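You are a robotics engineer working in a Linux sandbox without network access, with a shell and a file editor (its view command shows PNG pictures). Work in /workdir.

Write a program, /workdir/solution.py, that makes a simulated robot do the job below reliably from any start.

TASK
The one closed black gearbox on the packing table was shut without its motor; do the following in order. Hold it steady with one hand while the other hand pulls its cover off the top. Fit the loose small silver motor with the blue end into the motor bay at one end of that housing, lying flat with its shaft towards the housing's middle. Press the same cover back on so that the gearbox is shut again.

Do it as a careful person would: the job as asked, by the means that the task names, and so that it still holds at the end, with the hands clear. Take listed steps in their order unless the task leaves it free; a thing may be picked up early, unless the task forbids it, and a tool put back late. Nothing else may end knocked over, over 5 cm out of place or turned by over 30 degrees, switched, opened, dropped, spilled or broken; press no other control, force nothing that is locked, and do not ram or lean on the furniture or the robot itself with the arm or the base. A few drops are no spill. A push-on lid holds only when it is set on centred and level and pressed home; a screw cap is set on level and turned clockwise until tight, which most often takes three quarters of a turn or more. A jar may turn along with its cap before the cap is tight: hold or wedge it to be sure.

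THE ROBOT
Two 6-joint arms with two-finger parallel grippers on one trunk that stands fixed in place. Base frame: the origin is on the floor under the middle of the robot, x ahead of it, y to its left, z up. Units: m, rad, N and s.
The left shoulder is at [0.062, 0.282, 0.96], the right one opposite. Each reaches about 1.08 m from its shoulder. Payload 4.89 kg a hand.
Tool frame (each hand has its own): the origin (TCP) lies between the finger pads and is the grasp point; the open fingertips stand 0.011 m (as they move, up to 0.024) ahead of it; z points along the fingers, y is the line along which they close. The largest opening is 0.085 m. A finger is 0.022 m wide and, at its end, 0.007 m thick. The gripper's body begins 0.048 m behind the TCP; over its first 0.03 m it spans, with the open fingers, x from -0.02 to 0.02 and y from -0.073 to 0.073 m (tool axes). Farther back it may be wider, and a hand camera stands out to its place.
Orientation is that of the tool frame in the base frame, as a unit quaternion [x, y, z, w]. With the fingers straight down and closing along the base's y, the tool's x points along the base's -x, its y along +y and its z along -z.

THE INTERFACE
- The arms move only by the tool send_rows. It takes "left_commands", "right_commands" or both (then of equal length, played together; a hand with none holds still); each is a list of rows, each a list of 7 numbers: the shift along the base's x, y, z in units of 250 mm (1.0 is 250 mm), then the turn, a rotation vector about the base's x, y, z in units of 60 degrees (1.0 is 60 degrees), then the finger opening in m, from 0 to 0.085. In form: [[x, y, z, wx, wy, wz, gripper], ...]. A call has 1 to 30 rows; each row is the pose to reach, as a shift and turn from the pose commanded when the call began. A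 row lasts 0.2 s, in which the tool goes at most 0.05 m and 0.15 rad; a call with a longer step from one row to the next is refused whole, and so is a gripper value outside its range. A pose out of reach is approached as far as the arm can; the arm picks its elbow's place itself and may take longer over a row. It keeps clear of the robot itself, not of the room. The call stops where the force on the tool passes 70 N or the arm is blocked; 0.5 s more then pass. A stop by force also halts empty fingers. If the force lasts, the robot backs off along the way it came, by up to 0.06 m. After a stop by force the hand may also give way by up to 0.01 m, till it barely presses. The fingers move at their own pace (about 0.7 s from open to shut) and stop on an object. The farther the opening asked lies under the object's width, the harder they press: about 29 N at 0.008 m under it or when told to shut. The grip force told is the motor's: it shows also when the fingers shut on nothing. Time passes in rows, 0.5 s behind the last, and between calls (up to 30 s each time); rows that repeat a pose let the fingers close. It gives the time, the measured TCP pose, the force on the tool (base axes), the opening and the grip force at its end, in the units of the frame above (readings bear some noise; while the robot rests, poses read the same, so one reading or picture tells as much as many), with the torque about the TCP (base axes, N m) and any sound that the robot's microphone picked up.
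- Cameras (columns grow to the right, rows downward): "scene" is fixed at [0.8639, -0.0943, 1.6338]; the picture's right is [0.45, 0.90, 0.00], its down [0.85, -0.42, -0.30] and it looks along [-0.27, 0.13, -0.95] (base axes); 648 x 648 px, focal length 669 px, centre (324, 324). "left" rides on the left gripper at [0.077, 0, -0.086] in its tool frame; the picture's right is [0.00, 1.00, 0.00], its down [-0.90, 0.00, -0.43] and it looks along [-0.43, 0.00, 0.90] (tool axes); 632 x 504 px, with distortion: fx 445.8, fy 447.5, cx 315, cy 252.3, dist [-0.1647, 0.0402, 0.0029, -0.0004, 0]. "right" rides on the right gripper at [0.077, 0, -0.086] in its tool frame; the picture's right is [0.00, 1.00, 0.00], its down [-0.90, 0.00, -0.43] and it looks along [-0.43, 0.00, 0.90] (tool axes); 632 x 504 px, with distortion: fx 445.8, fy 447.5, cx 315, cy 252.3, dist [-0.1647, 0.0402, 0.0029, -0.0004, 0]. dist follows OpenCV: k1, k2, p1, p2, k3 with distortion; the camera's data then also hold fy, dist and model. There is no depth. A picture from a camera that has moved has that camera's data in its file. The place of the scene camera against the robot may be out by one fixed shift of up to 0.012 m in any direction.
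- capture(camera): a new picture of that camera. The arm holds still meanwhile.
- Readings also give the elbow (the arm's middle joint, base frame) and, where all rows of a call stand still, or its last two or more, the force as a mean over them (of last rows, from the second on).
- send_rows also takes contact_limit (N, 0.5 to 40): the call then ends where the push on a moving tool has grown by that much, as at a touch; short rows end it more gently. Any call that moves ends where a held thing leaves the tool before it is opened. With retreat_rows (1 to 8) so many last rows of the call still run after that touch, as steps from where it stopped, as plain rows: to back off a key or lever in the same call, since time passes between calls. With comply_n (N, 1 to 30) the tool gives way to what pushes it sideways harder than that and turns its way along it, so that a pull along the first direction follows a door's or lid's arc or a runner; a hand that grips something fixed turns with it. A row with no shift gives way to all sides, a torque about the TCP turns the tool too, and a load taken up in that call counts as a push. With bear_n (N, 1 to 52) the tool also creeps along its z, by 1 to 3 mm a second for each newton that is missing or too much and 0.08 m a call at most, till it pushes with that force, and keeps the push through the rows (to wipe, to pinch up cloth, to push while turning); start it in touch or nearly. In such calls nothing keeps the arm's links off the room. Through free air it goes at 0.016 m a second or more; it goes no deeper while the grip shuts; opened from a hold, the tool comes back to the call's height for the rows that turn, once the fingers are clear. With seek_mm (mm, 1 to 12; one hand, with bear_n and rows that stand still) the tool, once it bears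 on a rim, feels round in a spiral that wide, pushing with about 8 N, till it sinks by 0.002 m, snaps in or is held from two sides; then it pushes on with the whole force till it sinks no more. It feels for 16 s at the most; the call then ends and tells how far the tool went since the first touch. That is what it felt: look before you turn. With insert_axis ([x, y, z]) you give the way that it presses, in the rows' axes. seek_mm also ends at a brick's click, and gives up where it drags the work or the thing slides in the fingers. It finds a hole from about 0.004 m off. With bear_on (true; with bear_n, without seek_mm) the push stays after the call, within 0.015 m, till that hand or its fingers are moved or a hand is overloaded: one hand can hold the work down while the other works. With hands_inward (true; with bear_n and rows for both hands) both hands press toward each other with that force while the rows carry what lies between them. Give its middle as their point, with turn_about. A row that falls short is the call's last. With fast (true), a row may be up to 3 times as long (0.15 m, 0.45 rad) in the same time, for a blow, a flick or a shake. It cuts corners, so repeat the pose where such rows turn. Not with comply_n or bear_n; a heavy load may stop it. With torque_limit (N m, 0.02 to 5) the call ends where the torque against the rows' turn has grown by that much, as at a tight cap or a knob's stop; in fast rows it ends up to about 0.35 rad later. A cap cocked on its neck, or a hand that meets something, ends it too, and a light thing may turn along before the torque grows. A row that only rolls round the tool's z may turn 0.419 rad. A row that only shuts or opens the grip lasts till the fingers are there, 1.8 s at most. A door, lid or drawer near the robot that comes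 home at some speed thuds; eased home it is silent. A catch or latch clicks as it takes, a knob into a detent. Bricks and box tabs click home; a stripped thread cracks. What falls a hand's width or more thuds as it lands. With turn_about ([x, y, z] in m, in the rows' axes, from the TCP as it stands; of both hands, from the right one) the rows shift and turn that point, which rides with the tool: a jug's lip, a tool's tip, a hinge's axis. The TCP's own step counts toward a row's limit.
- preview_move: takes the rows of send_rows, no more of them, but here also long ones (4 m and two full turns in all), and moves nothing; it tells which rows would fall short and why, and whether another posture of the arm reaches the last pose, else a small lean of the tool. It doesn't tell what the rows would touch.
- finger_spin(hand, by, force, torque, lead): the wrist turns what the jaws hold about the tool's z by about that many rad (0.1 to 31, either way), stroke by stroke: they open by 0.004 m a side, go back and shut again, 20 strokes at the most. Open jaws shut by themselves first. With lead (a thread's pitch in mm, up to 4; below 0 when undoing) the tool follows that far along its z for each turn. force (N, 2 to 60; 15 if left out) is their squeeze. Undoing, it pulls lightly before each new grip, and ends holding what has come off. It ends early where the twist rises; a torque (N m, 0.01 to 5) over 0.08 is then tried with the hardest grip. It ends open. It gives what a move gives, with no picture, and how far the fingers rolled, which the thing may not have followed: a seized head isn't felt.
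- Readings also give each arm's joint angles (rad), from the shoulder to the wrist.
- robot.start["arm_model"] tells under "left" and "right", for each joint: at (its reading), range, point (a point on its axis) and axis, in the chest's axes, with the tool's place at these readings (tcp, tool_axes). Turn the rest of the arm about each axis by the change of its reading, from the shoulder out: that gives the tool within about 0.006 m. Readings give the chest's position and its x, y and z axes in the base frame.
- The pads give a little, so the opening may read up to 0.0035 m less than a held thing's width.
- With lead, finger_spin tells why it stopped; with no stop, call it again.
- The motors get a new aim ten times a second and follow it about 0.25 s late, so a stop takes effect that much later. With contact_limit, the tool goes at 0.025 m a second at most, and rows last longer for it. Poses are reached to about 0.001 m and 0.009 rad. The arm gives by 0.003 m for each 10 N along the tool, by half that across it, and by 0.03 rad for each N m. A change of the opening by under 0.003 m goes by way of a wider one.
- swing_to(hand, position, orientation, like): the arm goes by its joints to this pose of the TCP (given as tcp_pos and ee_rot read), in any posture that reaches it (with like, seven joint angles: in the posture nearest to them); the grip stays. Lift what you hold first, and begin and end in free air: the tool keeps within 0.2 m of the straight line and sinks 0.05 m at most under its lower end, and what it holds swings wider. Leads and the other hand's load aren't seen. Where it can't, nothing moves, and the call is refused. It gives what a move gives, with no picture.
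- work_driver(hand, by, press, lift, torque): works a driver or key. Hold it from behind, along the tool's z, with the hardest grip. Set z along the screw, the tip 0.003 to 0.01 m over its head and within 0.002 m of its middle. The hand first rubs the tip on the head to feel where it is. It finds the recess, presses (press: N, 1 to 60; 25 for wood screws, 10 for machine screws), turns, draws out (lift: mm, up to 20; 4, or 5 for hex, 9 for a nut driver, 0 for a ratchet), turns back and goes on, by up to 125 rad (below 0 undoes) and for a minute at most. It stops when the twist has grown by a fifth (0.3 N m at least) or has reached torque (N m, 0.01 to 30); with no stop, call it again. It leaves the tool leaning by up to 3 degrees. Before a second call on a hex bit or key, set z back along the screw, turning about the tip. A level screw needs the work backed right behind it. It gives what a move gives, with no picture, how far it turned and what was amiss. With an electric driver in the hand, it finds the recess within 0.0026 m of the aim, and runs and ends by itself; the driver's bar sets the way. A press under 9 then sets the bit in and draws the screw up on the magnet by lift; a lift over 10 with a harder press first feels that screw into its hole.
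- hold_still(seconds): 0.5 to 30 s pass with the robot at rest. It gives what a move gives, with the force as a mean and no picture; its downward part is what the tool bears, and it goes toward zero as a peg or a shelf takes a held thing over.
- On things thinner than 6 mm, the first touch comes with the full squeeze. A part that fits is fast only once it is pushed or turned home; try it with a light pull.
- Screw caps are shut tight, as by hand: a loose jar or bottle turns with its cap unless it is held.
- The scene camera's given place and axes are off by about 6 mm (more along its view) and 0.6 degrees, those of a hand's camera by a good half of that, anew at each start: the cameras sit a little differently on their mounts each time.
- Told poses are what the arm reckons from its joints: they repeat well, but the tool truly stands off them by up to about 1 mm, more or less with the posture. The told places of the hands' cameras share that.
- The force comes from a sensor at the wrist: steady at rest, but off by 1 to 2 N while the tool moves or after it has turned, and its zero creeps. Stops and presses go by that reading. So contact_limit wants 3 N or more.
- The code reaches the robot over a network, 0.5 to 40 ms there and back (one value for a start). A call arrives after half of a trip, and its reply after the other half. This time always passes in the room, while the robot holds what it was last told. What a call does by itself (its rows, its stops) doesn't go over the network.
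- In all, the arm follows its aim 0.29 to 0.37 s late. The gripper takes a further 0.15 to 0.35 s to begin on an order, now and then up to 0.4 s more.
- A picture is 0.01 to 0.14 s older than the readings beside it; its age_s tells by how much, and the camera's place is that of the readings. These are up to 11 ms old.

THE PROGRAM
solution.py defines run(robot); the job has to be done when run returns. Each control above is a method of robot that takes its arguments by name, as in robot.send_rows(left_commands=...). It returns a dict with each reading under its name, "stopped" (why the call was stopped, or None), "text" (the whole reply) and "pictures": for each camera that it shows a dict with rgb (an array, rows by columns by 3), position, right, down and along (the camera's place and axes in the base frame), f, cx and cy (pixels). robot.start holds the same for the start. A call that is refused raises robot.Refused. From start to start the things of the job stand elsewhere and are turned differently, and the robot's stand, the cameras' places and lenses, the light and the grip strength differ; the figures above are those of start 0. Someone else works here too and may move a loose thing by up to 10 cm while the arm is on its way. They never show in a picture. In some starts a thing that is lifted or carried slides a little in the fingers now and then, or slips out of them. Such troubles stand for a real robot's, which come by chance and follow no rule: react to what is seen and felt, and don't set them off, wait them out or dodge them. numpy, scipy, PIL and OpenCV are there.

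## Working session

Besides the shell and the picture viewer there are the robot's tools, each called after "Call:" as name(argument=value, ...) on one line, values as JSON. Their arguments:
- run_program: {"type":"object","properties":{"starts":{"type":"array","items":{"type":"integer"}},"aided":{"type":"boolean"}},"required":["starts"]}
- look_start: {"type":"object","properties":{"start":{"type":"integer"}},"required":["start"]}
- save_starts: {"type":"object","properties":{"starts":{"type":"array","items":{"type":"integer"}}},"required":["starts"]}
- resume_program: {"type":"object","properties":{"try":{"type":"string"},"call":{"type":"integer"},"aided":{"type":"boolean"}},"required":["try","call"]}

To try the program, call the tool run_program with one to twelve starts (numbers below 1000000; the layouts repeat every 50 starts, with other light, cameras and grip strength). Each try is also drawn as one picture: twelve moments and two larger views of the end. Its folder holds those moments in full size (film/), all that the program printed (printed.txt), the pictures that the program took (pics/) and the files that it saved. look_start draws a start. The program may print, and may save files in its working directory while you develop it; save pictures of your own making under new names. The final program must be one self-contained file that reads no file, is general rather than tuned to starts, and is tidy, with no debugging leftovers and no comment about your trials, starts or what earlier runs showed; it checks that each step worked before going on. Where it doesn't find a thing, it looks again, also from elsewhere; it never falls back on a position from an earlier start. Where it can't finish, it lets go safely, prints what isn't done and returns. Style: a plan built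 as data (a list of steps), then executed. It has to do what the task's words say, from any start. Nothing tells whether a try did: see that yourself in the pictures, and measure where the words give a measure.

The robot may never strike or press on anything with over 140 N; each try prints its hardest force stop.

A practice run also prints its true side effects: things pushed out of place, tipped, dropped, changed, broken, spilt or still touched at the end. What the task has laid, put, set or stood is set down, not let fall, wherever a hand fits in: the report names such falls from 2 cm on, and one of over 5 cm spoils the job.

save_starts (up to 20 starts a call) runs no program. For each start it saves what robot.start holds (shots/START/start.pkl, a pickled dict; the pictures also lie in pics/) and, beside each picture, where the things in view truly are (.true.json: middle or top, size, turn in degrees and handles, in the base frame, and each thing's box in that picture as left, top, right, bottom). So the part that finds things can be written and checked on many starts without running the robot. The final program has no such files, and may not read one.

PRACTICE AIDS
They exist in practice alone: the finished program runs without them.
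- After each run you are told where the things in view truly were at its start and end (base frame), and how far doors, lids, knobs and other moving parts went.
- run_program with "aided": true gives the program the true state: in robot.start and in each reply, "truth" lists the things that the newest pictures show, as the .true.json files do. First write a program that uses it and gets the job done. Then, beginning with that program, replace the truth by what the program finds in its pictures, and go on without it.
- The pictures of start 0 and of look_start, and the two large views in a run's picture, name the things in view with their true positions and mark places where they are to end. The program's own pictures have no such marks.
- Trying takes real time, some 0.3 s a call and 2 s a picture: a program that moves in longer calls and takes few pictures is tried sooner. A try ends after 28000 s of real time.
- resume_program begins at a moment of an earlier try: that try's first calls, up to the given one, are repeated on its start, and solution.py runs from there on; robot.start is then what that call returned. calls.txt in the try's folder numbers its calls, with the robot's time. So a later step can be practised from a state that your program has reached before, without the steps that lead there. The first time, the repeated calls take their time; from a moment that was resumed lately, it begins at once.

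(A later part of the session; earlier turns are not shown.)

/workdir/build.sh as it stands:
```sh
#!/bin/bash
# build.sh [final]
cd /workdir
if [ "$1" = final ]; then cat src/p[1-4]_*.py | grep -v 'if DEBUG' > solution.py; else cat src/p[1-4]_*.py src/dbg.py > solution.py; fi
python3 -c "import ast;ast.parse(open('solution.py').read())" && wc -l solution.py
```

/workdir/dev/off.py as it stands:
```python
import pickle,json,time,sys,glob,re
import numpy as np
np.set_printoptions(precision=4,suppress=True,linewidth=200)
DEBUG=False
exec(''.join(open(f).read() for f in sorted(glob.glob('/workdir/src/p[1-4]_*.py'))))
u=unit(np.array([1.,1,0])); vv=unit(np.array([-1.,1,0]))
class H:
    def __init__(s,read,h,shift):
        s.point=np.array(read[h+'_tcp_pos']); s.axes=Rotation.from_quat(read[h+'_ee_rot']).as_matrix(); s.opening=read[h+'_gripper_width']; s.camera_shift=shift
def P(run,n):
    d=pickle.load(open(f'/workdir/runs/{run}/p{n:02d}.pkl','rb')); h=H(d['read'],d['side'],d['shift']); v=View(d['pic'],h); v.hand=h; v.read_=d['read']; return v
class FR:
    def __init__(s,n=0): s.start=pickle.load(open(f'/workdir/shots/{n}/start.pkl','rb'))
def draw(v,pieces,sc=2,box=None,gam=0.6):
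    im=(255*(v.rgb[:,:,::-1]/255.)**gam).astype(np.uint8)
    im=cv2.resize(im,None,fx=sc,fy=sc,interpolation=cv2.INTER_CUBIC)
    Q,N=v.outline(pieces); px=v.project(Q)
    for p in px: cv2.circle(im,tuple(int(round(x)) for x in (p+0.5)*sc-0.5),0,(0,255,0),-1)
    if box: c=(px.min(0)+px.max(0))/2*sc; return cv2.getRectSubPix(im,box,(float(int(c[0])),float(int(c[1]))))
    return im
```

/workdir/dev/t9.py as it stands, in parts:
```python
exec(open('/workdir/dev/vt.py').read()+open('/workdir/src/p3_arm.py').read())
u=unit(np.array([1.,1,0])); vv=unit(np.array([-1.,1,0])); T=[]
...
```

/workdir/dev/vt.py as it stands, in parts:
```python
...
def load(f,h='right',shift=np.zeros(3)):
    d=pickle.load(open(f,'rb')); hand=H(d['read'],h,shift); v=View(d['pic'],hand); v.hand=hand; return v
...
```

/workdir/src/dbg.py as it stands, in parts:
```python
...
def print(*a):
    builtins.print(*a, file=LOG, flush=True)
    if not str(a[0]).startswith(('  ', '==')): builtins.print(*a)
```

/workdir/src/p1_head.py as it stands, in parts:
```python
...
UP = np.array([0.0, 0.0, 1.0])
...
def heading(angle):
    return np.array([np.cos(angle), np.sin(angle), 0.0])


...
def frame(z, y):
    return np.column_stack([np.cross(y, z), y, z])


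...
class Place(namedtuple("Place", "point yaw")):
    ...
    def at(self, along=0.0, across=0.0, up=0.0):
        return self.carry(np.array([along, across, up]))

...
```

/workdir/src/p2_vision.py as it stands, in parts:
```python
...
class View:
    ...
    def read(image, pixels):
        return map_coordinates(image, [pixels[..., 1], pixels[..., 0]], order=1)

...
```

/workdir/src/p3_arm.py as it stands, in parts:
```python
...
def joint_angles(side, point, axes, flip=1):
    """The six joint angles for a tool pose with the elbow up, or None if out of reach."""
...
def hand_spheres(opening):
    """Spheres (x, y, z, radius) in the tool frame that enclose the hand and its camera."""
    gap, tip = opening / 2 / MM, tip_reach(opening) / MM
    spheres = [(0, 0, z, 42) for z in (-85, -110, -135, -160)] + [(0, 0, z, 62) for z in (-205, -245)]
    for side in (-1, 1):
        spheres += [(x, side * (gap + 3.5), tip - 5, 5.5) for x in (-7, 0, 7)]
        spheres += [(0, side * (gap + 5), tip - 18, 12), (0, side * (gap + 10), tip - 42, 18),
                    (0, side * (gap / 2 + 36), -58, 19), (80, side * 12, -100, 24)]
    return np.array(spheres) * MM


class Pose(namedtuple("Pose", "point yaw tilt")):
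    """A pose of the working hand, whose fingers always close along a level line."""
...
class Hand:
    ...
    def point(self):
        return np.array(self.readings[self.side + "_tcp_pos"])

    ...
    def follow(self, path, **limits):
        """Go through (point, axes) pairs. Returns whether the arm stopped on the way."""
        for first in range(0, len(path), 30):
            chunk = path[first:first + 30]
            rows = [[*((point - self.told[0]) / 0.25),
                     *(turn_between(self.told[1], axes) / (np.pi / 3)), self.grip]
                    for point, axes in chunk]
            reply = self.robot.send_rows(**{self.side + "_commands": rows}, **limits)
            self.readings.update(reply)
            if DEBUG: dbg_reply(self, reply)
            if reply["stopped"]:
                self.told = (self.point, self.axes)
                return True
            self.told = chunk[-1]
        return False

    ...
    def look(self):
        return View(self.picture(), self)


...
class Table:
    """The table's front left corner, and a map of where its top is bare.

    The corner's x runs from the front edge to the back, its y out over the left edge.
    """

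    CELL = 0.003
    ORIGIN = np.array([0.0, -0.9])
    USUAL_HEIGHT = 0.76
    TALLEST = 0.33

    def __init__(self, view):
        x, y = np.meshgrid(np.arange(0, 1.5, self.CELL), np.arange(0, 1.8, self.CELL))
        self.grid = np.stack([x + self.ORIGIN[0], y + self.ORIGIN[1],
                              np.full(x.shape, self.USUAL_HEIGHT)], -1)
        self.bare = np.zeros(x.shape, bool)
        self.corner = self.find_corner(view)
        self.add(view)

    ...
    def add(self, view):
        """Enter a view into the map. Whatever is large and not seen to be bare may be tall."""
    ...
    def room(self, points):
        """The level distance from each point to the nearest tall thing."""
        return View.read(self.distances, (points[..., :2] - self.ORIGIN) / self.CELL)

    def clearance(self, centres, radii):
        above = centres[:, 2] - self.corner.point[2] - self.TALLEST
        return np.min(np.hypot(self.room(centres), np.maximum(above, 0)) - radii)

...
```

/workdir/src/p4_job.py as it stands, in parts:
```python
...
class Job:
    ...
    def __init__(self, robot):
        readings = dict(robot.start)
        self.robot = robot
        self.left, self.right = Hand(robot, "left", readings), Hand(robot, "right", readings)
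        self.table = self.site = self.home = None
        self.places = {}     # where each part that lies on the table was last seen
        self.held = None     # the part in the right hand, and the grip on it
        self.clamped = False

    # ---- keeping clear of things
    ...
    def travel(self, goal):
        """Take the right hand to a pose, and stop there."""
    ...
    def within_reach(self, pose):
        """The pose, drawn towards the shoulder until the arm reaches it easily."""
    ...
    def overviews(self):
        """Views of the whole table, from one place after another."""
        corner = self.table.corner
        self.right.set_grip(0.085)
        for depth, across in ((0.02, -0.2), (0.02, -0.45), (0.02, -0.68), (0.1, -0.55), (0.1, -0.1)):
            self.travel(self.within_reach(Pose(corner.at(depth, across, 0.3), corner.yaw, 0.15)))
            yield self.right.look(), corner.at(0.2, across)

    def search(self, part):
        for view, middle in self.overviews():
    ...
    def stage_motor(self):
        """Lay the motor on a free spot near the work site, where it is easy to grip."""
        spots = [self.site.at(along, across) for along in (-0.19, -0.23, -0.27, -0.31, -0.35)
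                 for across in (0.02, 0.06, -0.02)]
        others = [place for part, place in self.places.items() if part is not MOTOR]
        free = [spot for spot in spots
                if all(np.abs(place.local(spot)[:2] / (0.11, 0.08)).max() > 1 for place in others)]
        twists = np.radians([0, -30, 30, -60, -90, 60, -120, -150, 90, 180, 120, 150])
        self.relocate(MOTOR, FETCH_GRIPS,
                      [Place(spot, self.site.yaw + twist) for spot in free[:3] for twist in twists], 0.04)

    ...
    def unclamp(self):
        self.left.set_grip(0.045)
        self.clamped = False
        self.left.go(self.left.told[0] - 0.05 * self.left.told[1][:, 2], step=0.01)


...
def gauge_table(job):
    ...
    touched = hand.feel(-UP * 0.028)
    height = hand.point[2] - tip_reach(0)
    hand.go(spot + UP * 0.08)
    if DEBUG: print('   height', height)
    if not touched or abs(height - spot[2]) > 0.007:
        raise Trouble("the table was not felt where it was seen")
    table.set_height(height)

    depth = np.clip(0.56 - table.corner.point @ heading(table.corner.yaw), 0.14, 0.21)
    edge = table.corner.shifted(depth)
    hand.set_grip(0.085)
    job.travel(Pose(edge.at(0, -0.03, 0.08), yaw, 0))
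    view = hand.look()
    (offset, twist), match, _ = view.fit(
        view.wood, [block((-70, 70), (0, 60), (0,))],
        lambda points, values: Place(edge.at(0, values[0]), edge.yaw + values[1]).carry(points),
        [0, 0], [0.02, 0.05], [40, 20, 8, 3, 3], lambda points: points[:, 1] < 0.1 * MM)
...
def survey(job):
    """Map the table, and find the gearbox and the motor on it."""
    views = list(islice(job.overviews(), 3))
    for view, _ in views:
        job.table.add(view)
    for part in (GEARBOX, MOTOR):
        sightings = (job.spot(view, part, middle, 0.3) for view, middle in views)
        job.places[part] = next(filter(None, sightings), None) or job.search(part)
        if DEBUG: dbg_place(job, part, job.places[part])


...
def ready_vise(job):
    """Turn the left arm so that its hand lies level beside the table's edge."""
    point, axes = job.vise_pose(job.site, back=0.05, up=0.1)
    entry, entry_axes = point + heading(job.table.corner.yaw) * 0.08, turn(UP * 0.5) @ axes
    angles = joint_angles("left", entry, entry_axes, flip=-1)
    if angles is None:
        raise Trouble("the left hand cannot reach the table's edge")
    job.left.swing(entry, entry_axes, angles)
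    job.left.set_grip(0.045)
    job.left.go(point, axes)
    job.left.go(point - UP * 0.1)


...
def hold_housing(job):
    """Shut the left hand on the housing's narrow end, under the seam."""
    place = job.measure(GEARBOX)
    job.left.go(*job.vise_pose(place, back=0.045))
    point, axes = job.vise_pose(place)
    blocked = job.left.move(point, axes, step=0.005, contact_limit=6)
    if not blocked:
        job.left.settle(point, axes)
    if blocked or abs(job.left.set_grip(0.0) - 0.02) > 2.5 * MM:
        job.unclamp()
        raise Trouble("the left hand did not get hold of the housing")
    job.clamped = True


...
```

View /tmp/a.png

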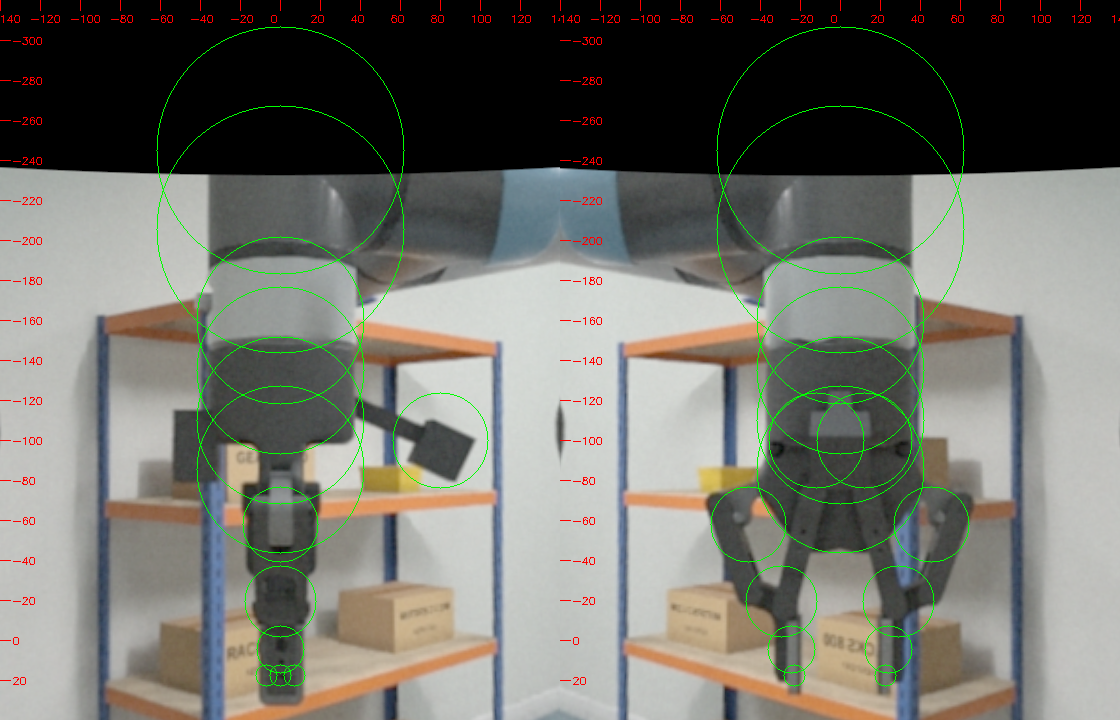

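```bash
cd /workdir && for s in 29 30; do echo "#### $s"; grep -v '^   cand\|picture\|slide' runs/019_start$s/log.txt | cut -c1-260 | grep -A14 'put the gearbox back' | head -30; grep 'left' runs/019_start$s/log.txt | head -5 | cut -c1-250; done; cat > /tmp/t.py <<'E'
exec(open('dev/off.py').read())
for ev in (-0.15,-0.2,-0.25):
  for uu in (0.52,0.56,0.58,0.60,0.62,0.64):
    out=[]
    for back,up in ((0,0),(0.03,0),(0.05,0),(0.05,0.1)):
        p=u*uu+vv*(ev+0.005+0.0237+back)+UP*(0.7575+up)
        q=joint_angles('left',p,frame(-vv,np.cross(UP,vv)),flip=-1)
        out.append(None if q is None else q[:5].round(2))
    q=Pose(u*uu+vv*(ev+0.018)+UP*0.80,np.radians(135),0).joints
    print(ev,uu,*out,'R elbow',None if q is None else q[2].round(2))
E
python3 /tmp/t.py
```

```text
#### 29
== put the gearbox back 219.9
   >> 223.1 left left hand out of reach, approached as far as the arm can: row 5 (row 5: the arm would meet the robot's body; short by 0.008 m and 0.0 rad) [0.4589 0.331  0.7581] 0.0448
Could not put the gearbox back: the left hand was stopped on its way.
== put the gearbox back 225.3
   place gearbox [0.5165 0.2739 0.7604] 134.7 err [ 1.  -0.3] -0.3 tilt 0 z 0.765
   grasp gearbox [ 0.     0.    -0.01   0.003  0.012  0.05 ] 0.0259 err [-0.0002 -0.0001 -0.0002]
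   >> 249.8 right stopped in row 6 (right hand): CONTACT's line [0.6756 0.0175 0.7871] 0.0259
   place gearbox [0.6812 0.0252 0.7604] 45.1 err [0.3 1.4] 0.1 tilt 0 z 0.765
== withdraw the hands 253.0
Could not withdraw the hands: the left hand was stopped on its way.
== withdraw the hands 257.3
Could not withdraw the hands: the left hand was stopped on its way.
Not done: withdraw the hands
   >> 47.3 left left hand out of reach, approached as far as the arm can: row 4 (row 4: the arm would meet the robot's body; short by 0.006 m and 0.0 rad) [0.4454 0.344  0.7641] 0.0451
   >> 223.1 left left hand out of reach, approached as far as the arm can: row 5 (row 5: the arm would meet the robot's body; short by 0.008 m and 0.0 rad) [0.4589 0.331  0.7581] 0.0448
Could not put the gearbox back: the left hand was stopped on its way.
Could not withdraw the hands: the left hand was stopped on its way.
Could not withdraw the hands: the left hand was stopped on its way.
#### 30
== put the gearbox back 198.6
   >> 201.8 left left hand out of reach, approached as far as the arm can: row 4 (row 4: the arm would meet the robot's body; short by 0.007 m and 0.0 rad) [0.4589 0.3341 0.7582] 0.0448
Could not put the gearbox back: the left hand was stopped on its way.
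== put the gearbox back 204.1
   place gearbox [0.5167 0.2775 0.7601] 135.0 err [ 0.5 -0.1] 0.0 tilt 0 z 0.765
   grasp gearbox [ 0.     0.    -0.01   0.003  0.012  0.05 ] 0.026 err [-0.     -0.0001 -0.0001]
   >> 224.8 right stopped in row 6 (right hand): CONTACT's line [ 0.756  -0.1358  0.7865] 0.026
   place gearbox [ 0.7607 -0.1299  0.7601] 45.2 err [-2.2  1. ] 0.2 tilt 0 z 0.765
== withdraw the hands 228.3
Could not withdraw the hands: the left hand was stopped on its way.
== withdraw the hands 232.8
Could not withdraw the hands: the left hand was stopped on its way.
Not done: withdraw the hands
   >> 49.3 left left hand out of reach, approached as far as the arm can: row 4 (row 4: the arm would meet the robot's body; short by 0.005 m and 0.0 rad) [0.4476 0.3448 0.7628] 0.0452
   >> 201.8 left left hand out of reach, approached as far as the arm can: row 4 (row 4: the arm would meet the robot's body; short by 0.007 m and 0.0 rad) [0.4589 0.3341 0.7582] 0.0448
Could not put the gearbox back: the left hand was stopped on its way.
Could not withdraw the hands: the left hand was stopped on its way.
Could not withdraw the hands: the left hand was stopped on its way.
-0.15 0.52 [-0.78  0.92  2.63  1.99 -0.  ] None None None R elbow 1.1
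-0.15 0.56 [-0.78  0.86  2.54  1.84 -0.  ] None None None R elbow 0.91
-0.15 0.58 [-0.78  0.85  2.49  1.77 -0.  ] None None None R elbow 0.79
-0.15 0.6 [-0.78  0.83  2.45  1.71 -0.  ] None None None R elbow 0.65
-0.15 0.62 [-0.78  0.83  2.4   1.65 -0.  ] None None None R elbow 0.48
-0.15 0.64 [-0.78  0.82  2.35  1.6  -0.  ] None None None R elbow 0.2
-0.2 0.52 [-0.53  0.87  2.54  1.84 -0.25] [-0.68  0.9   2.6   1.92 -0.11] [-0.78  0.92  2.63  1.99 -0.  ] [-0.78  0.41  2.7   1.54 -0.  ] R elbow 1.16
-0.2 0.56 [-0.57  0.84  2.46  1.73 -0.21] [-0.69  0.85  2.51  1.79 -0.09] [-0.78  0.86  2.54  1.84 -0.  ] [-0.78  0.43  2.6   1.46 -0.  ] R elbow 0.97
-0.2 0.58 [-0.59  0.83  2.42  1.68 -0.2 ] [-0.7   0.84  2.47  1.73 -0.08] [-0.78  0.85  2.49  1.77 -0.  ] [-0.78  0.44  2.55  1.42 -0.  ] R elbow 0.86
-0.2 0.6 [-0.6   0.82  2.37  1.63 -0.18] [-0.71  0.83  2.42  1.68 -0.08] [-0.78  0.83  2.45  1.71 -0.  ] [-0.78  0.45  2.5   1.38 -0.  ] R elbow 0.73
-0.2 0.62 [-0.61  0.82  2.33  1.58 -0.17] [-0.71  0.82  2.37  1.62 -0.07] [-0.78  0.83  2.4   1.65 -0.  ] [-0.78  0.47  2.44  1.34 -0.  ] R elbow 0.58
-0.2 0.64 [-0.62  0.82  2.28  1.53 -0.16] [-0.72  0.82  2.32  1.57 -0.07] [-0.78  0.82  2.35  1.6  -0.  ] [-0.78  0.49  2.39  1.31 -0.  ] R elbow 0.37
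-0.25 0.52 [-0.34  0.83  2.44  1.7  -0.45] [-0.45  0.85  2.5   1.78 -0.33] [-0.53  0.87  2.54  1.84 -0.25] [-0.53  0.43  2.6   1.46 -0.25] R elbow 1.2
-0.25 0.56 [-0.4   0.82  2.37  1.62 -0.39] [-0.5   0.83  2.43  1.68 -0.29] [-0.57  0.84  2.46  1.73 -0.21] [-0.57  0.45  2.51  1.39 -0.21] R elbow 1.01
-0.25 0.58 [-0.42  0.82  2.33  1.58 -0.36] [-0.52  0.82  2.38  1.64 -0.27] [-0.59  0.83  2.42  1.68 -0.2 ] [-0.59  0.46  2.47  1.36 -0.2 ] R elbow 0.9
-0.25 0.6 [-0.44  0.82  2.29  1.54 -0.34] [-0.54  0.82  2.34  1.59 -0.25] [-0.6   0.82  2.37  1.63 -0.18] [-0.6   0.48  2.42  1.33 -0.18] R elbow 0.78
-0.25 0.62 [-0.46  0.82  2.25  1.5  -0.32] [-0.55  0.82  2.3   1.55 -0.23] [-0.61  0.82  2.33  1.58 -0.17] [-0.61  0.49  2.37  1.29 -0.17] R elbow 0.64
-0.25 0.64 [-0.48  0.83  2.2   1.46 -0.3 ] [-0.57  0.82  2.25  1.5  -0.22] [-0.62  0.82  2.28  1.53 -0.16] [-0.62  0.51  2.32  1.26 -0.16] R elbow 0.46
```

```bash
cd /workdir && python3 - <<'E'
import re
def sub(f,a,b,n=1):
    s=open(f).read(); assert s.count(a)>=1,(f,a); assert n==0 or s.count(a)==n,(f,a,s.count(a)); open(f,'w').write(s.replace(a,b))
f='src/p3_arm.py'
sub(f,"(0, side * (gap / 2 + 36), -58, 19), (80, side * 12, -100, 24)]","(0, side * (gap / 2 + 38), -60, 19), (80, side * 8, -96, 23)]\n        spheres += [(-42, side * 13, z, 16) for z in (-88, -106)]")
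sub(f,'''            if reply["stopped"]:
                self.told''','''            if reply["stopped"] or "out of reach" in reply["text"]:
                self.told''')
sub(f,'''        above = centres[:, 2] - self.corner.point[2] - self.TALLEST
        return np.min(np.hypot(self.room(centres), np.maximum(above, 0)) - radii)''','''        """The gap between spheres and the tall things, which may jut out over the table."""
        heights = centres[:, 2] - self.corner.point[2]
        beside = np.maximum(self.room(centres) - np.clip(heights / 2, 0, self.OVERHANG), 0)
        return np.min(np.hypot(beside, np.maximum(heights - self.TALLEST, 0)) - radii)''')
sub(f,"    TALLEST = 0.33\n","    TALLEST = 0.32\n    OVERHANG = 0.018\n")
f='src/p4_job.py'
sub(f,'''            self.travel(self.within_reach(Pose(corner.at(depth, across, 0.3), corner.yaw, 0.15)))
            yield self.right.look(), corner.at(0.2, across)''','''            self.travel(self.within_reach(Pose(corner.at(depth, across, 0.3), corner.yaw, 0.15)))
            view = self.right.look()
            self.table.add(view)
            yield view, corner.at(0.2, across)''')
sub(f,'''    for view, _ in views:
        job.table.add(view)
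''','')
sub(f,"np.clip(0.56 - table.corner.point @ heading(table.corner.yaw), 0.14, 0.21)","np.clip(0.585 - table.corner.point @ heading(table.corner.yaw), 0.14, 0.24)")
sub(f,'''        spots = [self.site.at(along, across) for along in (-0.19, -0.23, -0.27, -0.31, -0.35)
                 for across in (0.02, 0.06, -0.02)]''','''        spots = [self.table.corner.at(depth, across)
                 for across in (-0.21, -0.25, -0.29, -0.33, -0.37) for depth in (0.14, 0.1, 0.18)]''')
sub(f,"self.left.told[0] - 0.05 * self.left.told[1][:, 2]","self.left.told[0] - 0.04 * self.left.told[1][:, 2]")
sub(f,"back=0.05, up=0.1","back=0.04, up=0.1")
sub(f,"back=0.045)","back=0.04)")
sub(f,"        self.held = None     # the part in the right hand, and the grip on it\n","        self.held = None     # the part in the right hand, and the grip on it\n        self.held_width = 0.0\n")
E
./build.sh; python3 - <<'E'
import json,glob,numpy as np
u=np.array([1,1])/2**.5; v=np.array([-1,1])/2**.5
for s in range(40):
    d={}
    for f in glob.glob(f'/workdir/shots/{s}/pics/*.true.json')+glob.glob(f'/workdir/shots/{s}/*.true.json'):
        j=json.load(open(f))
        for t in (j if isinstance(j,list) else j.get('things',[])): d[t['name']]=t
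    o=[]
    for n in ('closed gearbox','toy motor','bottom left spares cabinet drawer'):
        if n in d: c=np.array(d[n]['centre'][:2]); o.append('%s %.3f %.3f %4.0f'%(n[:6],c@u,c@v,d[n]['yaw']))
        else: o.append('-')
    print(s,' | '.join(o))
E
```

```text
1191 solution.pyTraceback (most recent call last):
  File "<stdin>", line 10, in <module>
KeyError: 'yaw'
```

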